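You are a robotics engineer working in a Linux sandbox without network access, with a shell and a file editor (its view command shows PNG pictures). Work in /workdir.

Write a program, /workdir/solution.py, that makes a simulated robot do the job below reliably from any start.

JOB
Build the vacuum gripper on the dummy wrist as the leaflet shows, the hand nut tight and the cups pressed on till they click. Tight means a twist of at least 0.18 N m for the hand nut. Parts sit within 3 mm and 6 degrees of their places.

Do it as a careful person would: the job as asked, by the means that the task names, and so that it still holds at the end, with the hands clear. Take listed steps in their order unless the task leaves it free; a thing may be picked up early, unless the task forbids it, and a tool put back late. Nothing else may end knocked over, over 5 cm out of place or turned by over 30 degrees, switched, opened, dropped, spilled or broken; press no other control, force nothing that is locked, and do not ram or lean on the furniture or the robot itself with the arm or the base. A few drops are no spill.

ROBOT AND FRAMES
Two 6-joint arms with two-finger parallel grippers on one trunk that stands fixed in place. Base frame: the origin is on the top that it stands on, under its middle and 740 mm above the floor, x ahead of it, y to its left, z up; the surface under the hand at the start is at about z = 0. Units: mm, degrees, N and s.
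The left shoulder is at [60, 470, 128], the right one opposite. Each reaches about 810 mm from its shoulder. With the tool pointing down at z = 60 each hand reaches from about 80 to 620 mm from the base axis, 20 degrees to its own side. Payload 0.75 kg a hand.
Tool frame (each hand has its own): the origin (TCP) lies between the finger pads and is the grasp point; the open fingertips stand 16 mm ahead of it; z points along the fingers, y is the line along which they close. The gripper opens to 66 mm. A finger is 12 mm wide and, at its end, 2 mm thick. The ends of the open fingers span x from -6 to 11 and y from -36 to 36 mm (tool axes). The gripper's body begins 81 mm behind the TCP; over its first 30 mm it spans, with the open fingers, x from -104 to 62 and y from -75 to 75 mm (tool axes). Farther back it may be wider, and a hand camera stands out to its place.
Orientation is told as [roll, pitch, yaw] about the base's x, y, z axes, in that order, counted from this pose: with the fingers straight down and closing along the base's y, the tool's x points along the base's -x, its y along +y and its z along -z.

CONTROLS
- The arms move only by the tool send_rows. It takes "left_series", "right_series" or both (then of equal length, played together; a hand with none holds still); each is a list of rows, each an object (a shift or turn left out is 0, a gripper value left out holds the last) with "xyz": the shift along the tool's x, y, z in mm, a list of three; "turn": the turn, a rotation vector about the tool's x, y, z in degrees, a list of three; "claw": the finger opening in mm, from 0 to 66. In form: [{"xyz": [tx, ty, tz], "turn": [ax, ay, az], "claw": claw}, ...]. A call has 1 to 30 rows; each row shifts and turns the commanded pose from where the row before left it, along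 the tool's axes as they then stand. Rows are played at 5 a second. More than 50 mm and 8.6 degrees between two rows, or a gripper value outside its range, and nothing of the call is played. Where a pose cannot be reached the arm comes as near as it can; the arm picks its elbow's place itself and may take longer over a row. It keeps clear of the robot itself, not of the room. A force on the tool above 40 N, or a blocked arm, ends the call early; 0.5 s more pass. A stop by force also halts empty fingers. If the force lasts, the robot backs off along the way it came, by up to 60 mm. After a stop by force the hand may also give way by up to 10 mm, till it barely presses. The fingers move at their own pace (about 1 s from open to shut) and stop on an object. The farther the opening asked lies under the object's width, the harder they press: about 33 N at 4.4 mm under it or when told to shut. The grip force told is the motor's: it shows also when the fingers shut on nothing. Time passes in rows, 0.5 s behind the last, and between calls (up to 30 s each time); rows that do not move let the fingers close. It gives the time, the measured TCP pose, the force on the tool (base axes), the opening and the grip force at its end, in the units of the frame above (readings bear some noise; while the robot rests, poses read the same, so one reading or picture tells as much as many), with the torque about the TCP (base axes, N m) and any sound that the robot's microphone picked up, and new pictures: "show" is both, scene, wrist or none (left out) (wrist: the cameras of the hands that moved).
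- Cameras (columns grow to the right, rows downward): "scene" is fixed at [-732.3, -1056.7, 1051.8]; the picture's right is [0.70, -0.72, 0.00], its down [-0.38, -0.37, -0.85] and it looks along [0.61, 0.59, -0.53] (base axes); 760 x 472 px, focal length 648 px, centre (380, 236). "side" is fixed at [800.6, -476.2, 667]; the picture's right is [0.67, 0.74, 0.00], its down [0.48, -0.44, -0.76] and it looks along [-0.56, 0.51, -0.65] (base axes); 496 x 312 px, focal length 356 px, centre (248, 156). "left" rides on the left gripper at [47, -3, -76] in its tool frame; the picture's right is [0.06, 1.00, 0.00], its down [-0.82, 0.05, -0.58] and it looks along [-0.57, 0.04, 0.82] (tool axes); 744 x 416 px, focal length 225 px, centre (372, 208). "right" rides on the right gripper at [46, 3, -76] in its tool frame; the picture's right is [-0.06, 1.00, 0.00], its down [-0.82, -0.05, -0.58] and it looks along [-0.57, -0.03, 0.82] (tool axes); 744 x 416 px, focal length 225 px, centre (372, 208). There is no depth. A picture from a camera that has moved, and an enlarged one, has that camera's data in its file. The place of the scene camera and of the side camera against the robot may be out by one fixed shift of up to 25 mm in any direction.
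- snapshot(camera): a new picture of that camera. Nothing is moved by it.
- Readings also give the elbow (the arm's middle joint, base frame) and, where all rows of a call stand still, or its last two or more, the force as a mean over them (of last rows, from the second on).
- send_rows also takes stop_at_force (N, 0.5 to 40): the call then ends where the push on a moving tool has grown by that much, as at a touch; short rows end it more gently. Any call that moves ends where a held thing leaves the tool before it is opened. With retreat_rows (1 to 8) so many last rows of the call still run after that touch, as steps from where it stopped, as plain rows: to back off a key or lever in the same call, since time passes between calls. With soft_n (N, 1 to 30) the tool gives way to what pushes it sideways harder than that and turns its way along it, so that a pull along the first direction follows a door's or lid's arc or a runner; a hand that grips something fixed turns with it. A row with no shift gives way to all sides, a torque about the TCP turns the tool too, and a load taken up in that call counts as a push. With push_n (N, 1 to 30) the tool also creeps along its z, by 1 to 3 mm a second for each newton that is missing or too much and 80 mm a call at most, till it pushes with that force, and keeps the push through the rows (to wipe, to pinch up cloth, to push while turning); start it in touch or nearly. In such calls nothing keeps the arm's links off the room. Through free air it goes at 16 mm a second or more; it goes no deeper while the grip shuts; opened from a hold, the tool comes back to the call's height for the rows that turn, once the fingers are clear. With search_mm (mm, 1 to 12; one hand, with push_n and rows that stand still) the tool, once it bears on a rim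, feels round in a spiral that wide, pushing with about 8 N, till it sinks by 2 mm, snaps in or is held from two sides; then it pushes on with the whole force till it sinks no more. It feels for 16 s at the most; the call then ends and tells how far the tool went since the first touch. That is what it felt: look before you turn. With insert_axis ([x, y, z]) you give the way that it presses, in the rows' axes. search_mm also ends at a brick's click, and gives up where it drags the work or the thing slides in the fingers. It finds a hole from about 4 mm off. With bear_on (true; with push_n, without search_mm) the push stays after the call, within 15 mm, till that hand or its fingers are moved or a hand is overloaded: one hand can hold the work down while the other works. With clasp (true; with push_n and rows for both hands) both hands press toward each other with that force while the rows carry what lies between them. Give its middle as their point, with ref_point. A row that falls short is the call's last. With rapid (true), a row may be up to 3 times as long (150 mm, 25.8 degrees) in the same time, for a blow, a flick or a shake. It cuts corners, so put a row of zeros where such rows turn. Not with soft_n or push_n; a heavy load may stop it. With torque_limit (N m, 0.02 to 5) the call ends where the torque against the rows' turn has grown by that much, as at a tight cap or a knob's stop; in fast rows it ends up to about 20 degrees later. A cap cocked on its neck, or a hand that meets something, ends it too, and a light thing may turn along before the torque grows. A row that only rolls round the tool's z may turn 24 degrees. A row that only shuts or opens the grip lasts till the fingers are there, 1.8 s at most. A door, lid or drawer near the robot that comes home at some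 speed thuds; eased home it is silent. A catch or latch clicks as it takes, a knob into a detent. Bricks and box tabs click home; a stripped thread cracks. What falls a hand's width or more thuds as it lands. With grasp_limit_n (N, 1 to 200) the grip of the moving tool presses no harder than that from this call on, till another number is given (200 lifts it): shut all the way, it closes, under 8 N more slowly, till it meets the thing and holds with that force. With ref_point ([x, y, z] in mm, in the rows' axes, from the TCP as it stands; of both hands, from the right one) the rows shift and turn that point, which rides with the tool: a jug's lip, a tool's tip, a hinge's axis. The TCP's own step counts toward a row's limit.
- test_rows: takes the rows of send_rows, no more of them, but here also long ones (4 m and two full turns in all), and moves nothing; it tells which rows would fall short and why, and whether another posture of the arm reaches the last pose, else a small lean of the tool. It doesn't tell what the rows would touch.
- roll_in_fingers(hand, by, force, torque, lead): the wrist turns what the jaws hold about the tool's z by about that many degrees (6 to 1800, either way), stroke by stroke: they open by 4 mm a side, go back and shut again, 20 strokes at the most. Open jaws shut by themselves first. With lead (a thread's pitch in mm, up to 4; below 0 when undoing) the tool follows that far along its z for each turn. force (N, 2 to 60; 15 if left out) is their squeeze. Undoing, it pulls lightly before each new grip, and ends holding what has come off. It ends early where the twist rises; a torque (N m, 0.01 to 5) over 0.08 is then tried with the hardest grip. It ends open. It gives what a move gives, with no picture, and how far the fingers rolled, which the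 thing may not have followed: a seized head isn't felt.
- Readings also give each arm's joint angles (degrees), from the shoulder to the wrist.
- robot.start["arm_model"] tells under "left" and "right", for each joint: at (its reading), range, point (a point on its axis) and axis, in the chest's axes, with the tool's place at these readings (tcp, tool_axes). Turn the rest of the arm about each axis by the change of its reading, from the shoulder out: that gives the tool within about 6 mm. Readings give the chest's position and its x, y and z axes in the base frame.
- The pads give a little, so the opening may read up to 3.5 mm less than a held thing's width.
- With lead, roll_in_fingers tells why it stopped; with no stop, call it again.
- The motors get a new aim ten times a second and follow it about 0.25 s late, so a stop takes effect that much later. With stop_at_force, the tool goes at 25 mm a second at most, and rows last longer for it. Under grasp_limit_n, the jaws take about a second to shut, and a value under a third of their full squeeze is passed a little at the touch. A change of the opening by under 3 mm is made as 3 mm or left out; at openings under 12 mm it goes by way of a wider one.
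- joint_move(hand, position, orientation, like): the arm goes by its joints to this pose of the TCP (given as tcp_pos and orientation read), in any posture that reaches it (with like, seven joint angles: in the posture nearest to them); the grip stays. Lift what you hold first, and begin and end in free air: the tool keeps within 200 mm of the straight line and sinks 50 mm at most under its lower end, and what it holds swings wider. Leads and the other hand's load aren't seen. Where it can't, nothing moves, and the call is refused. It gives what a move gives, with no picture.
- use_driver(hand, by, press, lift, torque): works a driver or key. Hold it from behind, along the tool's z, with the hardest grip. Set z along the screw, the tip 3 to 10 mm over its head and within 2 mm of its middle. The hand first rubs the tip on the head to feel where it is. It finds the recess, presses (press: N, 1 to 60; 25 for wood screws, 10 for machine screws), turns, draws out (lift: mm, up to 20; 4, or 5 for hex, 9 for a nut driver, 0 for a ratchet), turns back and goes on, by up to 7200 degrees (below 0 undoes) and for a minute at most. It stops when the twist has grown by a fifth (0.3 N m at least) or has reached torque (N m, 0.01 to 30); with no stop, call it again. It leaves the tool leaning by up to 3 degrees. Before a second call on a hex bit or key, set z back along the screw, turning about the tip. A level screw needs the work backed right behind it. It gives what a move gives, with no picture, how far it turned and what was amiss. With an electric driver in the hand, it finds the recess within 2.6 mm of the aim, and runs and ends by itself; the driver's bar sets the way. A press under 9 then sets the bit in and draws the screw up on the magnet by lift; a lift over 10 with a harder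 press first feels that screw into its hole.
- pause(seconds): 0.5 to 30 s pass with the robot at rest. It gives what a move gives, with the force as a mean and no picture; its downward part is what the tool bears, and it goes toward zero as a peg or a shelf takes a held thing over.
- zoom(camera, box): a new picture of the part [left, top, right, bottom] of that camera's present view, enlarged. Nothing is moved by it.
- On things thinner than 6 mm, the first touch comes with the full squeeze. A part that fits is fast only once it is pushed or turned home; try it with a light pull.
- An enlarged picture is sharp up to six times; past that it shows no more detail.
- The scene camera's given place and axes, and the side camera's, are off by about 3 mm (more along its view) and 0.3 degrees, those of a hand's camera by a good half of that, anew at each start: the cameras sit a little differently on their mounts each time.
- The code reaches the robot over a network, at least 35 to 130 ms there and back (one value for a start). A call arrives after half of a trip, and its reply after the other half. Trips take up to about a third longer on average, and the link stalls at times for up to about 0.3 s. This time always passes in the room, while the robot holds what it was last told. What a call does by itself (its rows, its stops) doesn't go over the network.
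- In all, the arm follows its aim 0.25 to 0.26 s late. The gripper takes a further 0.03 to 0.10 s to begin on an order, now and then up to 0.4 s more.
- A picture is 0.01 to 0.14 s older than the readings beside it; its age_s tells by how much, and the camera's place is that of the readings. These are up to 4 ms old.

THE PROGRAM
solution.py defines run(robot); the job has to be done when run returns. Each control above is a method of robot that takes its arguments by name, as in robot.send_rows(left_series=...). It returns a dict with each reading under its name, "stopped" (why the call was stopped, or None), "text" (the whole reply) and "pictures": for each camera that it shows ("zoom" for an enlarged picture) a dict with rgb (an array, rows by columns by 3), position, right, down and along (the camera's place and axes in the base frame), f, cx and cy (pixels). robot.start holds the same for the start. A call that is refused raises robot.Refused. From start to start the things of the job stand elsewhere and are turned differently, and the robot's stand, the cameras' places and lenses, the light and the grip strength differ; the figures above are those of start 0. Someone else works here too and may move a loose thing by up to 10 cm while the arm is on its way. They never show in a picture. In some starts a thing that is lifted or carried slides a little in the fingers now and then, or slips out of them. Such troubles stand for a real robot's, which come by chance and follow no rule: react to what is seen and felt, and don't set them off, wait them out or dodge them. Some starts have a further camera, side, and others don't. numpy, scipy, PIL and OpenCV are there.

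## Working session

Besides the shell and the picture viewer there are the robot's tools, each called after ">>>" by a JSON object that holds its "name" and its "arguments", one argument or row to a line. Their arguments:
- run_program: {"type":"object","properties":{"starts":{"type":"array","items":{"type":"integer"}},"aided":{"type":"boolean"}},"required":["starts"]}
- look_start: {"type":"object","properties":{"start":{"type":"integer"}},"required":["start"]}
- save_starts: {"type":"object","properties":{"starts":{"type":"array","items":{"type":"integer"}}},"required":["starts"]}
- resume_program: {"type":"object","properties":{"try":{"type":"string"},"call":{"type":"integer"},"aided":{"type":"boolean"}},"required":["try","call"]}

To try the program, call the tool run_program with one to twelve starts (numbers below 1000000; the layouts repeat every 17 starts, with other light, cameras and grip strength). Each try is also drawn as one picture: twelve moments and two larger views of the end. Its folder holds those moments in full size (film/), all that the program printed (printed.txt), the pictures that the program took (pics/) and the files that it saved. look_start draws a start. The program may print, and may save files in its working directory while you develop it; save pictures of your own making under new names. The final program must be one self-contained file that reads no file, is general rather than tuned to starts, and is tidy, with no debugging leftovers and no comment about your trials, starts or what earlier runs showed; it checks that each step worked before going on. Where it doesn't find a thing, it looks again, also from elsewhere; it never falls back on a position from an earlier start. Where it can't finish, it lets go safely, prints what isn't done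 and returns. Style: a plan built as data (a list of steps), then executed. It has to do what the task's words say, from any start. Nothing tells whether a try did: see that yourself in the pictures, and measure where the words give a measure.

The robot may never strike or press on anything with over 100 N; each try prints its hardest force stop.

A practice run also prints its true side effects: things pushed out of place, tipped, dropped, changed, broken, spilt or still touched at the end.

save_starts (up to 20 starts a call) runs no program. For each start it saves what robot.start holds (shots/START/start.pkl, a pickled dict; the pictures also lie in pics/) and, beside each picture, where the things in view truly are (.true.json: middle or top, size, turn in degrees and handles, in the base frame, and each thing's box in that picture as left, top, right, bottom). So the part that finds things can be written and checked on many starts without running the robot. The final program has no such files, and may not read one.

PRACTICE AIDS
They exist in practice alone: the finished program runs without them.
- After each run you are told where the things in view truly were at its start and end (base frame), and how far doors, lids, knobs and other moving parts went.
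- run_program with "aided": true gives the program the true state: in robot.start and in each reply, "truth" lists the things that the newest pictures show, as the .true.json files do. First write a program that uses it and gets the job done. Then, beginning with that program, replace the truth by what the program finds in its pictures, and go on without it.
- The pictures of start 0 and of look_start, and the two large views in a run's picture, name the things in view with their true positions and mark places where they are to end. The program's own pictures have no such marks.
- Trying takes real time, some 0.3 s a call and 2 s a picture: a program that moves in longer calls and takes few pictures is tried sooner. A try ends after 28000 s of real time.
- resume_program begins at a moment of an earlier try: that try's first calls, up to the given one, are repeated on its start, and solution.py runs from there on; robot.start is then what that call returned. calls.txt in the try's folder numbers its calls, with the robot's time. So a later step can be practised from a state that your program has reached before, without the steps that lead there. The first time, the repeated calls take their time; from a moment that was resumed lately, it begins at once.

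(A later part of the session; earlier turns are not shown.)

```bash
cd /workdir; cat dev/p4_arm.py dev/p1_geom.py
```

```text
# ---------------------------------------------------------------- where the hands truly are

class Reckoning:
    """A Kalman filter for what the readings miss, with the dummy wrist as its landmark.

    For each arm: lasting joint offsets, offsets that go with the posture, and the camera's shift on its mount.
    """

    LASTING = (1.5, 1.5, 1.5, 4.0, 3.0, 3.0)
    PASSING = (0.15, 0.25, 0.25, 0.3, 0.3, 0.2)
    FIRST = {"left": 0, "right": 15}

    def __init__(self):
        self.x = np.zeros(33)
        self.P = np.diag(np.square(2 * (self.LASTING + self.PASSING + (1.2, 1.2, 1.2)) + (100.0, 100.0, 30.0)))
        self.last = {}

    def offsets(self, side, x=None):
        own = (self.x if x is None else x)[self.FIRST[side]:]
        return own[:6] + own[6:12]

    def mount_shift(self, side, x=None):
        return shift(*(self.x if x is None else x)[self.FIRST[side] + 12:][:3])

    def camera(self, arm, q, x=None):
        return forward(arm.side, q + self.offsets(arm.side, x)) @ self.mount_shift(arm.side, x) @ arm.mount

    def wrist(self, x=None):
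        return standing(*(self.x if x is None else x)[30:])

    def observe(self, arm, view, shape, fit, level=None):
        """Learn from the fitted wrist, or from a part that stands upright at that level; False if it cannot be."""
        passing = np.arange(6, 12) + self.FIRST[arm.side]
        travel = np.linalg.norm((view.q - self.last.get(arm.side, view.q)) * (1, 1, 1, 1, 1, 0.3))
        fade, noise = np.ones(33), np.zeros(33)
        fade[passing] = math.exp(-0.01 - travel / 80)
        noise[passing] = (1 - fade[passing] ** 2) * np.square(self.PASSING)
        noise[30:] = 0.01
        start, P = self.x * fade, self.P * np.outer(fade, fade) + np.diag(noise)

        middle = shift(z=shape.middle)
        seen = inv(view.T) @ fit.X @ middle
        upright = standing(fit.X[0, 3], fit.X[1, 3], yaw_of(fit.X), level or 0.0)
        rows = np.arange(6) if level is None else np.arange(2, 5)

        def misfit(x):
            expected = self.wrist(x) if level is None else upright
            return twist(inv(expected @ middle) @ self.camera(arm, view.q, x) @ seen)[rows]

        sight = np.r_[0.003 * inv(seen)[:3, 3], 0, 0, 0]
        R = (3 * fit.covariance + np.outer(sight, sight) + np.diag([0.01] * 3 + [0.01] * 3))[np.ix_(rows, rows)]
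        for P in (P, 8 * P) if level is None and fit.score > 0.78 else (P,):
            x = start
            for _ in range(3):
                H = slopes(misfit, x)
                surprise = H @ (x - start) - misfit(x)
                spread = np.linalg.inv(H @ P @ H.T + R)
                x = start + P @ H.T @ spread @ surprise
            if surprise @ spread @ surprise < 80:
                break
        else:
            return False
        self.x, self.P, self.last[arm.side] = x, P - P @ H.T @ spread @ H @ P, view.q
        view.T = self.camera(arm, view.q)
        fit.X = view.T @ seen @ inv(middle)
        return True


# ---------------------------------------------------------------- moving an arm

STIFFNESS = np.array([0.75, 4.6, 4.0, 0.18, 0.65, 0.18])  # of the joints, N m per degree
# how far a reading stays off the command while its joint turns forward, and backward
LAG = np.array([[-0.12, 0.25, 0.1, -0.15, 0.0, -0.05], [0.18, 1.6, 0.95, 0.15, 0.45, 0.2]])


class Trouble(Exception):
    """A step did not go as planned."""


def raised(side, T, height):
    """The pose lifted by that height, clear of the arm's foot and leaning as far as the reach asks for; or None."""
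    out = (T[:3, 3] - SHOULDER[side]) * (1, 1, 0)
    at = T[:3, 3] + height * UP + unit(out) * np.clip(140 - np.linalg.norm(out), 0, 0.8 * abs(height))
    for lean in range(0, 46, 3):
        lifted = pose(rotation(unit(np.cross(out, UP)) * lean) @ T[:3, :3], at)
        q = inverse(side, lifted)
        if q is not None and q[2] > JOINT_RANGE[2, 0] + 4 and q[4] < JOINT_RANGE[4, 1]:
            return lifted
    return None


class Arm:
    """One arm: keeps track of its command and makes up for the friction of its joints."""

    def __init__(self, robot, side, reckoning):
        self.robot, self.side, self.reckoning = robot, side, reckoning
        self.sag = np.zeros(6)
        self.held, self.in_hand, self.heard = None, None, ""
        self.take(robot.start)
        self.aim = self.at_rest()
        view = View(robot.start["pictures"][side])
        self.mount = inv(forward(side, self.q)) @ view.T
        self.focal, self.centre, self.size = view.f, view.centre, np.array([view.w, view.h], float)

    def take(self, reply):
        self.reply, side = reply, self.side
        rot = Rotation.from_euler("xyz", reply[side + "_orientation"], degrees=True).as_matrix()
        self.q = inverse(side, pose(rot @ TOOL_DOWN, reply[side + "_tcp_pos"]))
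        self.gap = reply[side + "_finger_gap"]
        self.squeezing = reply[side + "_finger_force"] > 5
        self.force = np.array(reply[side + "_contact_force"])
        self.heard += "".join(line for line in reply.get("text", "").splitlines() if line.startswith("heard"))
        return reply

    @property
    def T(self):
        return forward(self.side, self.q + self.reckoning.offsets(self.side))

    @property
    def lens_pose(self):
        """The camera in the tool frame."""
        return self.reckoning.mount_shift(self.side) @ self.mount

    def hand(self):
        """The fingers as something that hides things from the camera."""
        return hand_shape(round(self.gap)), self.T

    def reading_for(self, T):
        q = None if T is None else inverse(self.side, T)
        if q is None:
            raise Trouble("a pose is out of reach")
        return q - self.reckoning.offsets(self.side)

    def lags(self, q):
        """The forward and backward lag in this posture: the shoulder's grows with the reach."""
        reach = np.linalg.norm((links(self.side, q)[1] - SHOULDER[self.side])[:2])
        return LAG + self.sag + np.outer((0.0017, 0.0043), np.eye(6)[1]) * (reach - 400)

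    def at_rest(self):
        """The command under which the arm stays where it is."""
        return self.q - self.lags(self.q).mean(0)

    def rows(self, aims, pace):
        rows, q = [], self.aim
        for aim in aims:
            n = max(1, math.ceil(np.abs(aim - q).max() / (7.0 * pace)))
            while True:
                poses = [forward(self.side, q + (aim - q) * k / n) for k in range(n + 1)]
                steps = [twist(inv(a) @ b) for a, b in zip(poses, poses[1:])]
                if all(np.linalg.norm(s[:3]) < 45 * pace and np.linalg.norm(s[3:]) < 8.2 * pace for s in steps):
                    break
                n += 1
            rows += [{"xyz": s[:3].tolist(), "turn": s[3:].tolist()} for s in steps]
            q = aim
        return rows

    def send(self, rows, **options):
        return self.take(self.robot.send_rows(**{self.side + "_series": rows}, **options))

    def command(self, aims, pace=1.0, **options):
        """Play these joint commands one after the other."""
        rows = self.rows(aims, pace)
        self.aim = aims[-1]
        for k in range(0, len(rows), 30):
            if self.send(rows[k:k + 30], **options)["stopped"]:
                why = self.reply["stopped"]
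                self.rest()
                raise Trouble("the move was stopped: %s" % why)

    def follow(self, readings, pace=1.0, free=True, **options):
        """Take the joints through these readings, leading each by its friction."""
        aims, q, lag, way = [], self.q, self.q - self.aim, np.zeros(6)
        for goal in readings:
            moving = np.abs(goal - q) > 0.02
            way = np.where(moving, np.sign(goal - q), way)
            forward_lag, backward_lag = self.lags(goal)
            ahead = np.where(way > 0, forward_lag, np.where(way < 0, backward_lag, lag))
            if np.abs(ahead - lag).max() > 0.3:
                aims.append(q - (0.8 * ahead + 0.2 * lag))
            q, lag = np.where(moving, goal, q), ahead
            aims.append(q - lag)
        before = self.q
        self.command(aims, pace, **options)
        if np.abs(self.q - q).max() > 3.5:
            self.rest()
            raise Trouble("the arm fell short of a pose")
        if free:
            self.sag += 0.35 * np.where((self.q - before) * way > 0.04, np.clip(self.q - q, -1.5, 1.5), 0)

    def line(self, goal, step=12.0, start=None):
        """Readings along the straight line to a pose."""
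        start = self.T if start is None else start
        distance, angle = apart(start, goal)
        n = max(1, math.ceil(max(distance, 5 * angle) / step))
        return [self.reading_for(blend(start, goal, k / n)) for k in range(1, n + 1)]

    def slide(self, goal, step=12.0, **options):
        self.follow(self.line(goal, step), **options)

    def over(self, goal):
        return self.T[2, 3] - goal[2, 3]

    def miss(self, q, goal, frame):
        """How far frame, which rides on the tool, is at these readings from where goal puts it."""
        there, here = goal @ frame, forward(self.side, q + self.reckoning.offsets(self.side)) @ frame
        return np.r_[(here - there)[:3, 3], rotvec(here[:3, :3] @ there[:3, :3].T)]

    def sink(self, goal, heights, free=True):
        """Come down to each of these heights over a pose.

        The shoulder, which sticks most, never turns back: elbow and wrist make up for it.
        """
        tip = self.in_hand if self.held else shift(z=FINGERTIP)
        J = slopes(lambda q: self.miss(q, goal, tip) / (1, 1, 0.5, 0.7, 0.7, 0.7), self.q)
        together = np.eye(6)[1]
        together[[2, 4]] = np.linalg.lstsq(J[:, [2, 4]], -J[:, 1], rcond=None)[0]
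        for height in heights:
            there = shift(z=min(height, self.over(goal) - 1.0)) @ goal
            readings = np.array(self.line(there, 5.0))
            way = np.sign(readings[-1, 1] - self.reading_for(shift(z=1) @ there)[1])
            shoulder = self.q[1] + way * np.maximum(way * (readings[:, 1] - self.q[1]), 0.03)
            self.follow(readings + np.outer(shoulder - readings[:, 1], together), free=free)

    def lower(self, goal, careful=0.0, force=18.0):
        """Step down to a pose till something bears the load; the steps are short above the height careful."""
        short = 0
        while short < (2 if self.force[2] < force else 1) and self.over(goal) > -3:
            before = self.over(goal)
            step = 8.0 if short or 12 < before < careful else 4.0
            self.sink(goal, [before - step], free=False)
            short = short + 1 if before - self.over(goal) < 1.5 else 0

    def bear(self, T, frame, force):
        """Stay at a pose and press straight down at frame: each joint is led by as much as it will give way."""
        q = self.reading_for(T)
        levers = np.degrees(slopes(lambda q: (forward(self.side, q) @ frame)[2:3, 3], q)[0]) / 1000
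        give = -levers * force / STIFFNESS
        forward_lag, backward_lag = self.lags(q)
        aim = q + give - (backward_lag + (forward_lag - backward_lag) * np.clip(0.5 + 2 * give, 0, 1))
        self.command([aim, aim, aim], 0.12)

    def ease(self):
        self.command([self.at_rest()], 0.3)

    def settle(self, goal, frame, within, tries=3):
        """Nudge wrist and waist till frame, which rides on the tool, is over where goal puts it."""
        def miss(q):
            return np.delete(self.miss(q, goal, frame), 2) / within

        for _ in range(tries):
            off = miss(self.q)
            if np.abs(off).max() < 1:
                return
            J = slopes(miss, self.q)
            for joints in ([3, 4, 5], [0, 3, 4, 5]):
                change = np.zeros(6)
                change[joints] = np.linalg.lstsq(J[:, joints], -off, rcond=None)[0]
                if np.abs(off + J @ change).max() < 0.7:
                    break
            self.follow([self.q + change / 2, self.q + change])

    def rise(self, height):
        """Straight up, out of whatever the hand or its load is touching."""
        clear = shift(z=min(height, 12)) @ self.T
        top = raised(self.side, self.T, height)
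        self.follow(self.line(clear, 4.0) + (self.line(top, 8.0, clear) if top is not None else []), free=False)

    def press(self, force, rows, **options):
        """A call in which the tool presses straight down; afterwards it rests where it has got to."""
        self.send(rows, push_n=force, insert_axis=(self.T[:3, :3].T @ -UP).tolist(), **options)
        self.rest()

    def rest(self):
        """Give the arm a known command under which it stays where it is."""
        self.aim = self.at_rest()
        T = forward(self.side, self.aim)
        angles = Rotation.from_matrix(T[:3, :3] @ TOOL_DOWN).as_euler("xyz", degrees=True)
        self.take(self.robot.joint_move(hand=self.side, position=T[:3, 3].tolist(), orientation=angles.tolist(),
                                        like=list(self.reply[self.side + "_joint angles"])))

    def roll(self, to, step=24.0, **options):
        """Turn the last joint to that angle; whether it was stopped on the way."""
        by = to - self.aim[5]
        n = max(1, math.ceil(abs(by) / step))
        self.aim = np.r_[self.aim[:5], to]
        stopped = self.send([{"turn": [0, 0, by / n]}] * n, **options)["stopped"]
        if stopped:
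            self.rest()
        return bool(stopped)

    def twisting(self):
        """The torque with which the hand turns clockwise, as seen from behind it."""
        return -float(np.dot(self.reply[self.side + "_ft_torque"], self.T[:3, 2]))

    def claw(self, gap):
        self.send([{"claw": float(gap)}])

    def look(self, points=None, margin=8.0):
        """A picture, enlarged on these points (base frame) if any are given."""
        low, high = np.zeros(2), self.size
        if points is not None:
            near = apply(inv(self.T @ self.lens_pose), points)
            near = near[near[:, 2] > 20]
            if len(near):
                pixels = self.centre + self.focal * near[:, :2] / near[:, 2:]
                rim = margin * self.focal / np.median(near[:, 2])
                low, high = np.clip(pixels.min(0) - rim, 0, self.size), np.clip(pixels.max(0) + rim, 0, self.size)
        size = self.size * max(((high - low) / self.size).max(), 1 / 6)
        if size[0] > 0.85 * self.size[0]:
            picture = self.robot.snapshot(camera=self.side)["pictures"][self.side]
        else:
            corner = np.clip((low + high - size) / 2, 0, self.size - size)
            picture = self.robot.zoom(camera=self.side, box=[*corner.tolist(), *(corner + size).tolist()])
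            picture = picture["pictures"]["zoom"]
        view = View(picture)
        view.q = self.q = inverse(self.side, view.T @ inv(self.mount))
        view.T = self.reckoning.camera(self, view.q)
        return view
import collections
import functools
import itertools
import math

import cv2
import numpy as np
from scipy.spatial import ConvexHull, cKDTree
from scipy.spatial.transform import Rotation

# ---------------------------------------------------------------- poses (4 x 4, mm)

UP = np.array([0.0, 0.0, 1.0])
TOOL_DOWN = np.diag([-1.0, 1.0, -1.0])


def unit(v):
    return np.asarray(v, float) / max(np.linalg.norm(v), 1e-12)


def pose(rot=None, at=(0, 0, 0)):
    T = np.eye(4)
    if rot is not None:
        T[:3, :3] = rot
    T[:3, 3] = at
    return T


def shift(x=0.0, y=0.0, z=0.0):
    return pose(None, (x, y, z))


def rotation(vector_deg):
    return cv2.Rodrigues(np.radians(np.asarray(vector_deg, float)))[0]


def turn(x=0.0, y=0.0, z=0.0):
    return pose(rotation((x, y, z)))


def rotvec(rot):
    return Rotation.from_matrix(rot[:3, :3]).as_rotvec(degrees=True)


def inv(T):
    return pose(T[:3, :3].T, -T[:3, :3].T @ T[:3, 3])


def apply(T, points):
    return np.asarray(points, float) @ T[:3, :3].T + T[:3, 3]


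def standing(x, y, yaw=0.0, z=0.0):
    return shift(x, y, z) @ turn(z=yaw)


def yaw_of(T):
    return math.degrees(math.atan2(T[1, 0], T[0, 0]))


def angle_between(a, b):
    return math.degrees(math.atan2(np.linalg.norm(np.cross(a, b)), np.dot(a, b)))


def swing(a, b):
    """The smallest rotation that takes direction a to direction b."""
    axis = np.cross(a, b)
    if np.linalg.norm(axis) < 1e-9:
        axis = np.cross(a, (1, 0, 0) if abs(unit(a)[0]) < 0.9 else (0, 1, 0))
    return rotation(unit(axis) * angle_between(a, b))


def wrap(deg, period=360.0):
    return (deg + period / 2) % period - period / 2


def blend(A, B, s):
    rot = A[:3, :3] @ rotation(s * rotvec(A[:3, :3].T @ B[:3, :3]))
    return pose(rot, (1 - s) * A[:3, 3] + s * B[:3, 3])


def twist(T):
    """A small motion as three shifts and three turns."""
    return np.r_[T[:3, 3], rotvec(T)]


def slopes(function, x, step=0.01):
    """The derivatives of a vector function at x, a column for each input."""
    here = function(x)
    return np.array([function(x + step * e) - here for e in np.eye(len(x))]).T / step


def apart(A, B):
    """Distance (mm) and angle (degrees) between two poses."""
    return (float(np.linalg.norm(A[:3, 3] - B[:3, 3])),
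            float(np.linalg.norm(rotvec(A[:3, :3].T @ B[:3, :3]))))


# ---------------------------------------------------------------- arm kinematics

SHOULDER = {"left": np.array([60.0, 470.0, 128.0]), "right": np.array([60.0, -470.0, 128.0])}
UPPER_ARM, ELBOW_BEND, FOREARM, TOOL_LENGTH = 305.85, 11.22, 300.0, 199.8
JOINT_RANGE = np.array([[-170, 170], [-100, 66], [24, 172], [-170, 170], [8, 122], [-170, 170]], float)


def rot_y(deg):
    c, s = math.cos(math.radians(deg)), math.sin(math.radians(deg))
    return np.array([[c, 0, s], [0, 1, 0], [-s, 0, c]])


def rot_z(deg):
    c, s = math.cos(math.radians(deg)), math.sin(math.radians(deg))
    return np.array([[c, -s, 0], [s, c, 0], [0, 0, 1]])


def links(side, q):
    """Elbow, wrist centre and tool pose at the joint angles q."""
    waist = rot_z(q[0])
    elbow = SHOULDER[side] + waist @ rot_y(q[1] + ELBOW_BEND)[:, 2] * UPPER_ARM
    fore = waist @ rot_y(q[1] + q[2])
    wrist = elbow + fore[:, 2] * FOREARM
    rot = fore @ rot_z(q[3]) @ rot_y(q[4]) @ rot_z(q[5])
    return elbow, wrist, pose(rot, wrist + rot[:, 2] * TOOL_LENGTH)


def forward(side, q):
    return links(side, q)[2]


def inverse(side, T):
    """Joint angles (elbow up, wrist bent forward) for a tool pose, or None."""
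    x, y, z = T[:3, 3] - T[:3, 2] * TOOL_LENGTH - SHOULDER[side]
    out = math.hypot(x, y)
    cosine = (out * out + z * z - UPPER_ARM ** 2 - FOREARM ** 2) / (2 * UPPER_ARM * FOREARM)
    if abs(cosine) >= 1:
        return None
    bend = math.acos(cosine)
    lean = math.atan2(out, z) - math.atan2(FOREARM * math.sin(bend), UPPER_ARM + FOREARM * cosine)
    q = [math.degrees(math.atan2(y, x)), math.degrees(lean) - ELBOW_BEND, math.degrees(bend) + ELBOW_BEND]
    W = (rot_z(q[0]) @ rot_y(q[1] + q[2])).T @ T[:3, :3]
    wrist = [math.atan2(W[1, 2], W[0, 2]), math.acos(min(1.0, max(-1.0, W[2, 2]))), math.atan2(W[2, 1], -W[2, 0])]
    return np.array(q + [math.degrees(a) for a in wrist])


def posture(side, T, slack=0.0):
    """Joint angles for a tool pose, if they keep clear of the joints' ends and of a straight arm."""
    q = inverse(side, T)
    if q is None or (q < JOINT_RANGE[:, 0] + slack).any() or (q > JOINT_RANGE[:, 1] - slack).any():
        return None
    return q
```

```bash
cd /workdir; cat dev/p2_vision.py dev/p5_eyes.py; cat dev/dbg.py dev/t_res.py dev/t_drop.py
```

```text
# ---------------------------------------------------------------- shapes

class Shape:
    """A part as boxes and upright cone sections, with the edges that a camera sees on it."""

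    def __init__(self, middle=0.0, step=2.0, coarse=1.0):
        self.middle, self.step, self.coarse = middle, step, coarse
        self.boxes, self.cones, self.hulls, self.lines, self.rings, self.limbs = [], [], [], [], [], []

    def box(self, length, width, z0, z1, x=0.0, y=0.0, edges=True, foot=True):
        lo, hi = np.array([x - length / 2, y - width / 2, z0]), np.array([x + length / 2, y + width / 2, z1])
        self.boxes.append((lo, hi))
        corners = [np.where(k, hi, lo) for k in itertools.product((0, 1), repeat=3)]
        for a, b in itertools.combinations(corners, 2):
            if edges and np.count_nonzero(a != b) == 1 and (foot or max(a[2], b[2]) > z0):
                self.lines.append((a, b))
        return self

    def cone(self, z0, z1, r0, r1=None, x=0.0, y=0.0, rims=(1, 1), limbs=True):
        r1 = r0 if r1 is None else r1
        self.cones.append((x, y, z0, z1, r0, r1))
        if limbs:
            self.limbs.append(self.cones[-1])
        self.rings += [(x, y, z, r) for z, r, on in ((z0, r0, rims[0]), (z1, r1, rims[1])) if on]
        return self

    def ring(self, z, r, x=0.0, y=0.0):
        self.rings.append((x, y, z, r))
        return self

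    def hull(self, corners):
        self.hulls.append(np.unique(ConvexHull(corners).equations.round(6), axis=0))
        return self

    def add(self, other, x=0.0, z=0.0):
        self.boxes += [(lo + (x, 0, z), hi + (x, 0, z)) for lo, hi in other.boxes]
        self.lines += [(a + (x, 0, z), b + (x, 0, z)) for a, b in other.lines]
        self.rings += [tuple(np.add(ring, (x, 0, z, 0))) for ring in other.rings]
        self.cones += [tuple(np.add(cone, (x, 0, z, z, 0, 0))) for cone in other.cones]
        self.limbs += [tuple(np.add(cone, (x, 0, z, z, 0, 0))) for cone in other.limbs]
        return self

    def cloud(self):
        """Points all over the surface."""
        gap, points = 2.5 * self.step + 1, []
        for lo, hi in self.boxes:
            ticks = [np.linspace(a, b, math.ceil((b - a) / gap) + 1) for a, b in zip(lo, hi)]
            grid = np.stack(np.meshgrid(*ticks), -1).reshape(-1, 3)
            points.append(grid[((grid == lo) | (grid == hi)).any(1)])
        for x, y, z0, z1, r0, r1 in self.cones:
            a = np.linspace(0, 2 * math.pi, max(8, round(2 * math.pi * max(r0, r1) / gap)), endpoint=False)
            for s in np.linspace(0, 1, math.ceil((z1 - z0) / gap) + 1):
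                r = r0 + s * (r1 - r0)
                points.append(np.c_[x + r * np.cos(a), y + r * np.sin(a), np.full(len(a), z0 + s * (z1 - z0))])
        return np.vstack(points)

    def distance(self, points):
        """About how far the nearest of the points is from the shape; negative inside."""
        gaps = [np.maximum(lo - points, points - hi).max(1) for lo, hi in self.boxes]
        gaps += [(points @ planes[:, :3].T + planes[:, 3]).max(1) for planes in self.hulls]
        for x, y, z0, z1, r0, r1 in self.cones:
            beside = np.hypot(points[:, 0] - x, points[:, 1] - y) - max(r0, r1)
            gaps.append(np.maximum(beside, np.maximum(z0 - points[:, 2], points[:, 2] - z1)))
        return float(np.min(gaps, initial=1000.0))

    def outline(self, eye, step):
        """Points on the edges and limbs as seen from eye, and the edges' directions there."""
        lines = list(self.lines)
        for x, y, z0, z1, r0, r1 in self.limbs:
            slope = (r1 - r0) / (z1 - z0)
            cosine = (r0 + slope * (eye[2] - z0)) / max(math.hypot(eye[0] - x, eye[1] - y), 1e-6)
            for side in (-1, 1) if abs(cosine) < 1 else ():
                a = math.atan2(eye[1] - y, eye[0] - x) + side * math.acos(cosine)
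                lines.append(tuple(np.array([x + r * math.cos(a), y + r * math.sin(a), z])
                                   for z, r in ((z0, r0), (z1, r1))))
        points, tangents = [], []
        for a, b in lines:
            n = min(max(1, round(math.dist(a, b) / step)), 70)
            points.append(a + (b - a) * ((np.arange(n) + 0.5) / n)[:, None])
            tangents.append(np.tile(unit(b - a), (n, 1)))
        for x, y, z, r in self.rings:
            n = max(10, round(2 * math.pi * r / step))
            a = (np.arange(n) + 0.5) * 2 * math.pi / n
            points.append(np.c_[x + r * np.cos(a), y + r * np.sin(a), np.full(n, z)])
            tangents.append(np.c_[-np.sin(a), np.cos(a), np.zeros(n)])
        return np.vstack(points), np.vstack(tangents)

    def hides(self, points, eye, grow=-0.12):
        """Whether the line of sight from eye to each point passes through the shape."""
        ray = eye - points
        ray = np.where(np.abs(ray) < 1e-9, 1e-9, ray)
        hit = np.zeros(len(points), bool)
        for lo, hi in self.boxes:
            a, b = (lo - grow - points) / ray, (hi + grow - points) / ray
            hit |= np.maximum(np.minimum(a, b).max(1), 0) < np.minimum(np.maximum(a, b).min(1), 1)
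        for planes in self.hulls:
            rate = ray @ planes[:, :3].T + 1e-12
            t = (grow - points @ planes[:, :3].T - planes[:, 3]) / rate
            hit |= np.where(rate < 0, t, 0).max(1, initial=0) < np.where(rate > 0, t, 1).min(1, initial=1)
        for x, y, z0, z1, r0, r1 in self.cones:
            a, b = (z0 - grow - points[:, 2]) / ray[:, 2], (z1 + grow - points[:, 2]) / ray[:, 2]
            t0, t1 = np.maximum(np.minimum(a, b), 0), np.minimum(np.maximum(a, b), 1)
            slope = (r1 - r0) / (z1 - z0)
            dx, dy = points[:, 0] - x, points[:, 1] - y
            r, dr = r0 + grow * math.hypot(1, slope) + slope * (points[:, 2] - z0), slope * ray[:, 2]
            A = ray[:, 0] ** 2 + ray[:, 1] ** 2 - dr ** 2
            B = dx * ray[:, 0] + dy * ray[:, 1] - r * dr
            C = dx ** 2 + dy ** 2 - r ** 2
            vertex = np.clip(-B / np.where(np.abs(A) < 1e-9, 1e-9, A), t0, np.maximum(t0, t1))
            hit |= (t0 < t1) & (np.min([(A * t + 2 * B) * t + C for t in (t0, t1, vertex)], axis=0) < 0)
        return hit


class Squashed:
    """A soft shape, scaled along its own axes."""

    def __init__(self, shape, scale):
        self.shape, self.scale = shape, np.asarray(scale, float)
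        self.middle, self.step, self.coarse, self.lines = shape.middle, shape.step, shape.coarse, shape.lines

    def outline(self, eye, step):
        return tuple(a * self.scale for a in self.shape.outline(eye / self.scale, step))

    def hides(self, points, eye, grow=-0.12):
        return self.shape.hides(points / self.scale, eye / self.scale, grow)


# ---------------------------------------------------------------- pictures

class View:
    """A picture with its camera; T is the camera's pose as the robot reads it."""

    def __init__(self, picture):
        self.rgb = np.ascontiguousarray(picture["rgb"], np.uint8)
        self.h, self.w = self.rgb.shape[:2]
        self.f, self.centre = picture["f"], np.array([picture["cx"], picture["cy"]]) - 0.5
        u, _, vt = np.linalg.svd(np.array([picture[k] for k in ("right", "down", "along")], float).T)
        self.T = pose(u @ vt, picture["position"])
        self.smooth = cv2.GaussianBlur(self.rgb.astype(np.float32), (0, 0), 0.8)
        r, g, b = np.moveaxis(np.log(self.smooth + 30.0), 2, 0)
        self.tone = np.dstack([(r + g + b) / 3, 1.3 * (r - g), 1.3 * (g - b)])
        steep = np.linalg.norm(np.gradient(self.tone, axis=1), axis=2)
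        self.noise = cv2.medianBlur(np.clip(2000 * steep, 0, 255).astype(np.uint8), 21).astype(np.float32) / 2000

    def project(self, points):
        """Pixels of points given in the camera's frame."""
        return self.centre + self.f * points[..., :2] / np.maximum(points[..., 2:], 1.0)

    def rays(self, pixels):
        flat = (np.asarray(pixels, float) - self.centre) / self.f
        return np.concatenate([flat, np.ones(flat.shape[:-1] + (1,))], axis=-1)

    def inside(self, pixels, margin=2):
        return ((pixels >= margin) & (pixels <= (self.w - 1 - margin, self.h - 1 - margin))).all(-1)

    def sample(self, image, pixels):
        grid = pixels.astype(np.float32)
        return cv2.remap(image, grid[..., 0], grid[..., 1], cv2.INTER_LINEAR, borderMode=cv2.BORDER_REPLICATE)

    def nearest_edges(self, pixels, normals, reach):
        """Offset along each normal to the likeliest edge within reach, and that edge's contrast."""
        step = max(0.7, reach / 14)
        s = np.arange(-math.ceil(reach / step) - 2, math.ceil(reach / step) + 3) * step
        across = pixels[:, None] + s[None, :, None] * normals[:, None]
        along = (normals[:, ::-1] * (1, -1))[:, None] * 1.5
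        rises = []
        for image in (self.tone, self.smooth):
            profile = sum(self.sample(image, across + k * along) for k in (-1, 0, 1)) / 3
            rises.append(np.linalg.norm(profile[:, 2:] - profile[:, :-2], axis=2) / (2 * step))
        contrast, s = rises[0][:, 1:-1], s[2:-2]
        before, here, after = rises[1][:, :-2], rises[1][:, 1:-1], rises[1][:, 2:]
        merit = np.where((here >= before) & (here > after), np.minimum(contrast, 0.05 + 0.3 * contrast), 0)
        pick = np.arange(len(pixels)), (merit * np.exp(-(s / reach) ** 2 * 1.2)).argmax(1)
        a, b, c = before[pick], here[pick], after[pick]
        fine = np.clip(0.5 * (a - c) / np.minimum(a - 2 * b + c, -1e-9), -0.5, 0.5)
        real = (merit[pick] > 0) & (contrast[pick] > 1.6 * self.sample(self.noise, pixels[None])[0] / max(step, 1.0))
        return s[pick[1]] + fine * step, np.where(real, contrast[pick], 0)


# ---------------------------------------------------------------- fitting shapes to pictures

def seen_edges(view, shape, X, others, step):
    """A shape's visible edge points in the base frame, with their pixels and normals in the picture."""
    eye = view.T[:3, 3]
    own_eye = apply(inv(X), eye)
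    local, tangents = shape.outline(own_eye, step)
    points = apply(X, local)
    to_camera = inv(view.T)
    near = apply(to_camera, points)
    keep = (near[:, 2] > 15) & view.inside(view.project(near), 3)
    keep[keep] = ~shape.hides(local[keep], own_eye)
    for other, Y in others:
        back = inv(Y)
        keep[keep] = ~other.hides(apply(back, points[keep]), apply(back, eye), 0.5)
    pixels = view.project(near[keep])
    ahead = view.project(near[keep] + 0.1 * tangents[keep] @ (to_camera @ X)[:3, :3].T) - pixels
    normals = ahead[:, ::-1] * (-1, 1) / np.maximum(np.linalg.norm(ahead, axis=1, keepdims=True), 1e-9)
    return points[keep], pixels, normals


def edge_equations(view, shape, X, others, frame, reach):
    """For each edge point: how its pixel moves with the pose (in frame), its offset (mm) and contrast."""
    points, pixels, normals = seen_edges(view, shape, X, others, shape.step)
    if len(points) == 0:
        return np.zeros((0, 6)), np.zeros(0), np.zeros(0)
    near = apply(inv(view.T), points)
    scale = view.f / np.median(near[:, 2])
    offset, contrast = view.nearest_edges(pixels, normals, max(reach * scale, 2.0))
    by_near = np.c_[normals, -(normals * near[:, :2]).sum(1) / near[:, 2]] * (view.f / near[:, 2:] / scale)
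    by_shift = by_near @ (view.T[:3, :3].T @ frame[:3, :3])
    by_turn = np.cross(apply(inv(frame), points), by_shift) * (math.pi / 180)
    return np.c_[by_shift, by_turn], offset / scale, contrast


class Fit:
    """A fitted pose, the share of its edge points that lie on edges of the picture, and its uncertainty."""

    def __init__(self, X, support=0.0, count=0, covariance=None):
        self.X, self.support, self.count, self.covariance = X, support, count, covariance
        self.score = support * count / (count + 15)


def refine(view, shape, X, spread, others=(), level=False, reaches=(4, 3, 2, 1.4, 1, 0.7, 0.5)):
    """Move the shape till its edges lie on the picture's edges.

    spread: how far it may be from X (3 x mm, 3 x degrees), along its own axes or, with level, the base's.
    """
    prior, frame = X, X @ shift(z=shape.middle)
    if level:
        frame = shift(*frame[:3, 3])
    stiffness = np.diag(1.0 / np.square(np.asarray(spread, float)))
    grain = np.linalg.norm(X[:3, 3] - view.T[:3, 3]) / view.f
    for reach in np.multiply(reaches, max(shape.coarse, 1.0)):
        J, offset, contrast = edge_equations(view, shape, X, others, frame, reach)
        if len(offset) < 10:
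            return Fit(X)
        so_far = twist(inv(frame) @ X @ inv(prior) @ frame)
        trust = np.clip((contrast - 0.006) / 0.03, 0, 1) * min(1.0, 60 / len(offset))
        change = np.zeros(6)
        for width in np.maximum(reach * np.array([1, 0.6, 0.35, 0.25, 0.2]), 0.6 * grain):
            weight = trust / (1 + ((offset - J @ change) / width) ** 2) ** 2 / width ** 2
            normal = J.T @ (J * weight[:, None]) + stiffness
            change = np.linalg.solve(normal, J.T @ (weight * offset) - stiffness @ so_far)
        X = frame @ pose(rotation(change[3:]), change[:3]) @ inv(frame) @ X
    on_edge = (np.abs(offset - J @ change) < max(0.3, 1.0 * grain)) & (contrast > 0.008)
    return Fit(X, float(on_edge.mean()), len(offset), np.linalg.inv(normal))


def align(view, shape, guesses, reach, others=(), keep=3):
    """Slide each guessed pose over the picture by up to reach (mm); the best matches, best first."""
    eye = view.T[:3, 3]
    depth = max(apply(inv(view.T), apply(guesses[0], (0, 0, shape.middle)))[2], 40.0)
    shrink = min(1.0, depth / view.f / shape.coarse)
    tone = cv2.resize(view.tone, None, fx=shrink, fy=shrink, interpolation=cv2.INTER_AREA)
    gx, gy = cv2.Sobel(tone, cv2.CV_32F, 1, 0, scale=0.125), cv2.Sobel(tone, cv2.CV_32F, 0, 1, scale=0.125)
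    xx, xy, yy = (gx * gx).sum(2), (gx * gy).sum(2), (gy * gy).sum(2)
    size = np.sqrt(xx + yy) + 1e-6
    R = max(1, math.ceil(reach * view.f * shrink / depth))
    maps = []
    for a in np.arange(12) * math.pi / 12:
        agree = ((xx - yy) * math.cos(2 * a) + 2 * xy * math.sin(2 * a)) / size ** 2
        strength = np.clip(2 * agree - 1, 0, 1) * size ** 2 / (size ** 2 + 0.03 ** 2)
        maps.append(np.pad(cv2.GaussianBlur(strength.astype(np.float32), (0, 0), 1.0), R + 1))
    found = []
    for X in guesses:
        _, pixels, normals = seen_edges(view, shape, X, others, 1.5 * shape.step)
        bins = np.round(np.arctan2(normals[:, 1], normals[:, 0]) * 12 / math.pi).astype(int) % 12
        score = np.zeros((2 * R + 1, 2 * R + 1), np.float32)
        for (u, v), b in zip(np.round((pixels + 0.5) * shrink + 0.5).astype(int), bins):
            score += maps[b][v:v + 2 * R + 1, u:u + 2 * R + 1]
        middle = apply(inv(view.T), apply(X, (0, 0, shape.middle)))
        for _ in range(2):
            v, u = np.unravel_index(score.argmax(), score.shape)
            to = view.rays(view.project(middle) + (np.array([u, v]) - R) / shrink)
            about_eye = pose(view.T[:3, :3] @ swing(middle, to) @ view.T[:3, :3].T)
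< truncated lines 279-299 >
...: (-20, 16, 0.4, 9, 0.85), "blue": (-150, -108, 0.42, 9, 0.72), "grey": (-150, -60, 0.08, 0.4, 0)}
GOOD_FIT, SURE_FIT = 0.6, 0.8


def chroma(view):
    logs = np.log(view.smooth + 12)
    return logs[..., :2] - logs[..., 1:]


def on_level(view, pixels, z):
    """Where the lines of sight through these pixels come down to that height."""
    rays = view.rays(pixels) @ view.T[:3, :3].T
    return view.T[:3, 3] + rays * ((z - view.T[2, 3]) / np.minimum(rays[..., 2:], -1e-3))


def in_work_area(points):
    return (np.abs(points[..., 0] - 280) < 380) & (np.abs(points[..., 1]) < 640)


def hidden(view, points, others, grow=1.0):
    hit = np.zeros(len(points), bool)
    for shape, X in others:
        hit |= shape.hides(apply(inv(X), points), apply(inv(X), view.T[:3, 3]), grow)
    return hit


def open_ground(view, others, stride=4):
    """A coarse mask of the pixels that look at the work area."""
    grid = np.stack(np.meshgrid(np.arange(0, view.w, stride), np.arange(0, view.h, stride)), -1) + (stride - 1) / 2
    points = on_level(view, grid.reshape(-1, 2), 0.0)
    free = (in_work_area(points) & ~hidden(view, points, others)).reshape(grid.shape[:2])
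    return np.repeat(np.repeat(free, stride, 0), stride, 1)[:view.h, :view.w]


def table_tint(view, others):
    return np.median(chroma(view)[open_ground(view, others)], axis=0)


def colour_mask(view, tint, colour, gloss=0.0):
    """The pixels of that colour; with gloss, also those that a highlight has made paler."""
    a, b = np.moveaxis(chroma(view) - tint, 2, 0)
    low, high, weak, strong, _ = COLOURS[colour]
    strength = np.hypot(a, b)
    hue = wrap(np.degrees(np.arctan2(b, a)) - (low + high) / 2)
    return (np.abs(hue) < (high - low) / 2 + 18 * gloss) & (strength > weak * (1 - 0.4 * gloss)) & (strength < strong)


def colour_match(view, masks, shape, X, hand):
    """How well a fitted shape and the coloured patch at its place cover each other, from 0 to 1."""
    rim = view.project(apply(inv(view.T) @ X, shape.outline(apply(inv(X), view.T[:3, 3]), 4.0)[0]))
    margin = 0.12 * np.ptp(rim, axis=0)
    ticks = np.linspace(rim.min(0) - margin, rim.max(0) + margin, 50)
    pixels = np.stack(np.meshgrid(*ticks.T), -1).reshape(-1, 2)
    pixels = pixels[view.inside(pixels, 0)].astype(int)
    far = apply(view.T, 2000 * view.rays(pixels))
    free = ~hidden(view, far, [hand])
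    covered = hidden(view, far[free], [(shape, X)], 0.0)
    plain, glossy = (mask[pixels[free, 1], pixels[free, 0]] for mask in masks)
    return (covered & glossy).sum() / max((covered | plain).sum(), 1)


def blobs(view, tint, kind, ground):
    """Patches of a kind's colour and about its size: their pixels, and whether they are seen whole."""
    mask = (colour_mask(view, tint, kind.colour) & ground).astype(np.uint8)
    if kind.colour == "grey":
        mask = cv2.morphologyEx(mask, cv2.MORPH_OPEN, np.ones((4, 4), np.uint8))
    count, labels = cv2.connectedComponents(cv2.morphologyEx(mask, cv2.MORPH_CLOSE, np.ones((3, 3), np.uint8)))
    edge = cv2.erode(ground.astype(np.uint8), np.ones((5, 5), np.uint8), borderValue=0) == 0
    for label in range(1, count):
        rows, columns = np.nonzero(labels == label)
        if len(rows) < 8:
            continue
        pixels = np.c_[columns, rows]
        length = max(cv2.minAreaRect(on_level(view, pixels, 15)[:, :2].astype(np.float32))[1])
        least = 0.35 * min(kind.size) if kind.round else 0.6 * max(kind.size)
        if least < length < 1.5 * max(kind.size) + 30:
            yield pixels, not edge[rows, columns].any()


def guesses_from(view, pixels, kind, rest, level=0.0):
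    """Poses in that way of resting, on a surface at that level, which might have given this patch."""
    points = on_level(view, pixels, level + min(Thing(kind, rest).middle[2], 20))
    (x, y), (a, b), angle = cv2.minAreaRect(points[:, :2].astype(np.float32))
    if kind.round:
        yaws = range(0, 360, 15) if lies(rest) else [0]
    else:
        yaws = angle + 90 * (b > a) + np.array([-4, 0, 4]) if kind.long else range(0, 180, 9)
    return [standing(x, y, yaw, level) @ rest for yaw in yaws]


def propped_guesses(view, pixels, kind, levels):
    """Poses of a part that leans on something or hangs from it, which might have given this patch."""
    tilts, step = ((8, 16, 24, 32), 5) if kind.long else ((35, 60, 85, 115), 15)
    guesses = []
    for level, tilt in itertools.product(levels[:1] if kind.long else levels, tilts):
        rest = shift(z=level) @ kind.resting(turn(y=tilt))
        points = on_level(view, pixels, Thing(kind, rest).middle[2])
        middle = cv2.minAreaRect(points[:, :2].astype(np.float32))[0]
        guesses += [standing(*middle, yaw) @ rest for yaw in range(0, 360, step)]
    return guesses


# ---- development only
import pickle,time,traceback,os
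np.set_printoptions(precision=2,suppress=True,linewidth=200)
_LOG=open('log.txt','w',buffering=1); VIEWS=[]; CALLS=[0]
def note(*a): _LOG.write(' '.join(map(str,(f'[{CALLS[0]}]',)+a))+'\n')
class Counting:
    def __init__(s,robot,n=0): s._r=robot; s.start=robot.start; s.Refused=robot.Refused; CALLS[0]=n
    def __getattr__(s,name):
        f=getattr(s._r,name)
        def g(**k):
            r=f(**k); CALLS[0]+=1
            if name not in('zoom','snapshot'):
                extra=[l for l in r.get('text','').split('\n') if l and not l.startswith(('left','right','chest','time','truth','picture','stops so far'))]
                extra+=[f'{a}: {b}' for a,b in r.items() if not a.startswith(('left','right','chest','time','truth','picture','text','stopped','stops so far')) and not any(l.startswith(a) for l in extra)]
                if extra or name not in('send_rows','joint_move') or (len(k)>1 and name!='joint_move'):
                    note('  ',name,{a:b for a,b in k.items() if 'series' not in a and a not in('position','orientation','insert_axis')},'t',r.get('time'),' / '.join(extra).replace('; the commanded pose is now the measured one',' [cmd=meas]'))
            return r
        return g
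def xyz(X): return '(%.1f %.1f %.1f | %.1f tilt %.1f)'%(*X[:3,3],yaw_of(X),angle_between(X[:3,2],UP))
_look=Arm.look
def look(s,*a,**k):
    v=_look(s,*a,**k); v.n=CALLS[0]
    VIEWS.append(dict(n=CALLS[0],h=s.side,q=v.q,jpg=cv2.imencode('.webp',v.rgb,[cv2.IMWRITE_WEBP_QUALITY,101])[1],f=v.f,centre=v.centre,T=v.T,tool=s.T,gap=s.gap,fits=[])); v.rec=VIEWS[-1]
    return v
Arm.look=look
_locate=locate
def shape_name(sh):
    for k in KINDS+(WRIST,):
        if k.shape is sh or k.shape is getattr(sh,'shape',0): return k.name
    return 'leaflet' if sh is globals().get('LEAFLET') else 'build'
def locate(view,shape,guesses,*a,**k):
    f=_locate(view,shape,guesses,*a,**k); d=twist(inv(guesses[0])@f.X)
    note('   fit',shape_name(shape),'score %.2f n %d'%(f.score,f.count),xyz(f.X),'moved',d.round(1),'sd',None if f.covariance is None else np.sqrt(np.diag(f.covariance)).round(2))
    if hasattr(view,'rec'):
        others=a[2] if len(a)>2 else k.get('others',())
        view.rec['fits'].append((shape_name(shape),f.score,inv(view.T)@f.X,seen_edges(view,shape,f.X,others,shape.step)[1].astype(np.float32)))
    return f
_observe=Reckoning.observe
def observe(s,arm,view,shape,fit,level=None):
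    b=arm.T; ok=_observe(s,arm,view,shape,fit,level)
    note('   obs',arm.side,'ok' if ok else 'REJECTED','tool moved',(arm.T-b)[:3,3].round(1),'dq',s.offsets(arm.side).round(1),'cam',s.mount_shift(arm.side)[:3,3].round(1),'wrist',s.x[30:].round(1))
    return ok
Reckoning.observe=observe
def finish(robot):
    pickle.dump((robot.start.get('truth'),VIEWS),open('views.pkl','wb')); pickle.dump(FOLLOWS,open('follows.pkl','wb'))
BYNAME={k.name:k for k in KINDS+(REST,)}
def save(job,name):
    st=dict(n=CALLS[0],K=dict(job.reckoning.__dict__),things=[(t.kind.name,t.X) for t in job.things],mounted=[(k.name,x) for k,x in job.mounted],
      job={k:v for k,v in job.__dict__.items() if k not in('robot','reckoning','arms','things','mounted','busy')},busy=job.busy and job.busy.side,
      arms=[({k:v for k,v in a.__dict__.items() if k not in('robot','reckoning','held','reply','picture','rest','sink')},a.held and (a.held.kind.name,a.held.X)) for a in job.arms])
    pickle.dump(st,open(f'state_{name}.pkl','wb')); note('STATE',name)
def restore(robot,st):
    job=Job.__new__(Job); job.robot=robot; job.reckoning=Reckoning(); job.reckoning.__dict__.update(st['K']); job.__dict__.update(st['job'])
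    job.things=[Thing(BYNAME[k],X) for k,X in st['things']]; job.mounted=[(BYNAME[m[0]],m[1]) for m in st['mounted']]; job.arms=[]
    for d,held in st['arms']:
        a=Arm.__new__(Arm); a.__dict__.update(d); a.robot,a.reckoning,a.held=robot,job.reckoning,held and Thing(BYNAME[held[0]],held[1]); job.arms.append(a); a.reply=robot.start
    job.busy=next((a for a in job.arms if a.side==st['busy']),None); CALLS[0]=st['n']
    return job
def where(arm,goal,frame,tag=''):
    A,B=goal@frame,arm.T@frame; d=np.r_[(B-A)[:3,3],rotvec(B[:3,:3]@A[:3,:3].T)]
    note('  ',tag,'off',d.round(2),'F',arm.force.round(1),'lag',(arm.q-arm.aim).round(2),'gap',arm.gap)
_take=Job.take
def take(s,m):
    note('TAKE',m.thing.kind.name,m.arm.side,'slant %.0f %.0f'%(180-tilt_of(m.pick),180-tilt_of(m.place)),'cost %.1f room %.1f'%(m.cost,m.room),xyz(m.thing.X),'q',inverse(m.arm.side,m.pick).round(0),inverse(m.arm.side,m.place).round(0)); _take(s,m); note('   gap',m.arm.gap)
Job.take=take
_plan_draw=Job.plan_draw
def plan_draw(s,t):
    p=_plan_draw(s,t); note('DRAW',t.kind.name,xyz(t.X),p and (p[0].side,p[1][:3,3].round(),'slant %.0f'%(180-tilt_of(p[1])),inverse(p[0].side,p[1]).round(),round(p[2]),p[3].round())); return p
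Job.plan_draw=plan_draw
_leave=Job.leave
def leave(s,arm,*a):
    note('   leave gap',arm.gap,'F',arm.force); _leave(s,arm,*a)
Job.leave=leave
_settle=Arm.settle
def settle(s,goal,frame,*a,**k):
    n=CALLS[0]; r=_settle(s,goal,frame,*a,**k); where(s,goal,frame,'settled in %d'%(CALLS[0]-n)); return r
Arm.settle=settle
_press=Arm.press
def press(s,*a,**k):
    F=s.in_hand if s.held else shift(0,0,FINGERTIP); T=s.T; rest=s.rest; seen=[]
    def r(): seen.append((s.T,s.force)); rest()
    s.rest=r
    try: _press(s,*a,**k)
    finally: del s.rest
    U,f=seen[0]; note('   pressed',((U@F)-(T@F))[:3,3].round(1),'at',xyz(U@F),'F',f,'gap',s.gap,'rest',((s.T@F)-(U@F))[:3,3].round(1),s.force)
Arm.press=press
FOLLOWS=[]
_follow=Arm.follow
def follow(s,readings,pace=1.0,free=True,**k):
    import sys
    rec=dict(n=CALLS[0],side=s.side,q0=s.q,aim0=s.aim,path=np.array(readings),lag=s.sag.copy(),free=free,held=s.held and s.held.kind.name,by=sys._getframe(1).f_code.co_name)
    _follow(s,readings,pace,free,**k); rec.update(q=s.q,aim=s.aim,F=s.force); FOLLOWS.append(rec)
Arm.follow=follow
_lower=Arm.lower
def lower(s,goal,*a,**kk):
    F=s.in_hand if s.held else shift(0,0,FINGERTIP); seq=[]; sink=s.sink
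    def k(*b,**c): sink(*b,**c); d=((s.T-goal)@F)[:3,3]; seq.append('%.0f(%.1f,%.1f)'%(d[2],d[0],d[1]))
    s.sink=k
    try: _lower(s,goal,*a,**kk)
    finally: del s.sink
    note('   lowered',' '.join(seq),'F',s.force,'tilt %.1f'%tilt_of(s.T@F))
Arm.lower=lower
_bear=Arm.bear
def bear(s,T,F,force):
    _bear(s,T,F,force); where(s,T,F,'bear %d'%force)
Arm.bear=bear
_roll=Arm.roll
def roll(s,*a,**k):
    r=_roll(s,*a,**k); note('   roll q6 %.0f'%s.q[5],r,'tw %.2f'%s.twisting(),xyz(s.T@shift(0,0,FINGERTIP)@turn(x=180)),'gap',s.gap); return r
Arm.roll=roll
_carry_out=carry_out
def carry_out(job,step,*a):
    save(job,step.name.replace('fit the ','').replace(' mm','').replace(' at ','').replace(' ','_')); return _carry_out(job,step,*a)
_print=print
def print(*a): note('PRINT',*a); _print(f'[{CALLS[0]}]',*a)
_run=run
def run(robot):
    robot=Counting(robot)
    try: _run(robot)
    except Exception as e: note(traceback.format_exc()); print('EXC',repr(e))
    finish(robot)
def run_from(robot,path,first):
    robot=Counting(robot); job=restore(robot,pickle.load(open('/workdir/runs/'+path,'rb')))
    try:
        for step in PLAN[next(i for i,s in enumerate(PLAN) if first in s.name):]:
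            if not carry_out(job,step): break
    except Exception as e: note(traceback.format_exc()); print('EXC',repr(e))
    finish(robot)

import glob,re
def run(robot):
    for d in sorted(glob.glob('/workdir/runs/0[4-9][0-9]_*/'))[::-1]:
        if not os.path.exists(d+'state_find_the_dummy_wrist.pkl'): continue
        t={int(l.split()[0]):float(l.split()[1]) for l in open(d+'calls.txt') if l[0].isdigit()}
        L=open(d+'log.txt').read().split('\n')
        hits=[i for i,l in enumerate(L) if ('dropped' in l or 'left the tool;' in l) and 'PRINT' in l and abs(t[int(l[1:l.index(']')])]-robot.start['time'])<0.06]
        if hits: break
    L=L[:hits[0]+1]; n=int(L[-1][1:L[-1].index(']')]); name=[l for l in L if 'STATE' in l][-1].split()[-1]; _print(d,n,name)
    robot=Counting(robot); job=restore(robot,pickle.load(open(d+'state_%s.pkl'%name,'rb'))); CALLS[0]=n
    k=max(i for i,l in enumerate(L) if 'STATE' in l); takes=[re.search(r'TAKE (.*) (left|right) slant.*?\(([-\d.]+) ([-\d.]+)',l) for l in L[k:] if 'TAKE' in l]
    m=takes[0]; thing=min((t for t in job.things if t.kind.name==m[1]),key=lambda t:math.dist(t.X[:2,3],(float(m[3]),float(m[4])))); job.things.remove(thing)
    arm=job.busy=job.arms[takes[-1][2]=='right']
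    try:
        for a in job.arms: a.take(robot.start)
        arm.rest(); arm.claw(0); arm.held=thing; arm.in_hand=shift(z=20); job.recover()
        first=next(i for i,s in enumerate(PLAN) if s.name.replace('fit the ','').replace(' mm','').replace(' at ','').replace(' ','_')==name)
        for step in PLAN[first:first+(4 if 'stem' in name or 'cup' in name else 1)]:
            if step.action is Job.mount and step.arguments[0] is thing.kind and not carry_out(job,step,3): break
    except Exception as e: note(traceback.format_exc()); print('EXC',repr(e))
    finish(robot)
    _print(''.join(l[:150]+'\n' for l in open('log.txt').read().split('\n') if 'DRAW' in l or 'TAKE' in l))

_line_up=Job.line_up; _command=Arm.command; DROP={}
def line_up(s,move,x):
    rng=DROP.setdefault('rng',np.random.default_rng(int(abs(s.robot.start['left_tcp_pos'][0]*10))+SEED)); key=move.thing.kind.name,x
    if key not in DROP:
        DROP[key]=1
        if rng.random()<CHANCE[move.thing.kind.name]: DROP['at']=rng.uniform(*WHERE)
    return _line_up(s,move,x)
Job.line_up=line_up
def command(s,aims,pace=1.0,**k):
    if 'at' not in DROP: return _command(s,aims,pace,**k)
    rows=s.rows(aims,pace); n=min(int(len(rows)*DROP.pop('at')),len(rows)-1); rows=rows[:n+3]; rows[n]['claw']=min(s.gap+12,66)
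    if len(rows)>30: s.send(rows[:-30])
    s.send(rows[-30:]); s.rest(); s.claw(0); print('STAGED DROP',s.held.kind.name,(s.T[:3,3]-s.reckoning.wrist()[:3,3]).round())
    raise Trouble('dropped')
Arm.command=command
SEED=0; WHERE=(0.55,0.98); CHANCE={'adapter':.35,'manifold':.35,'stem':.2,'clamp strip':.4,'hand nut':.5,'cup':.3}
```

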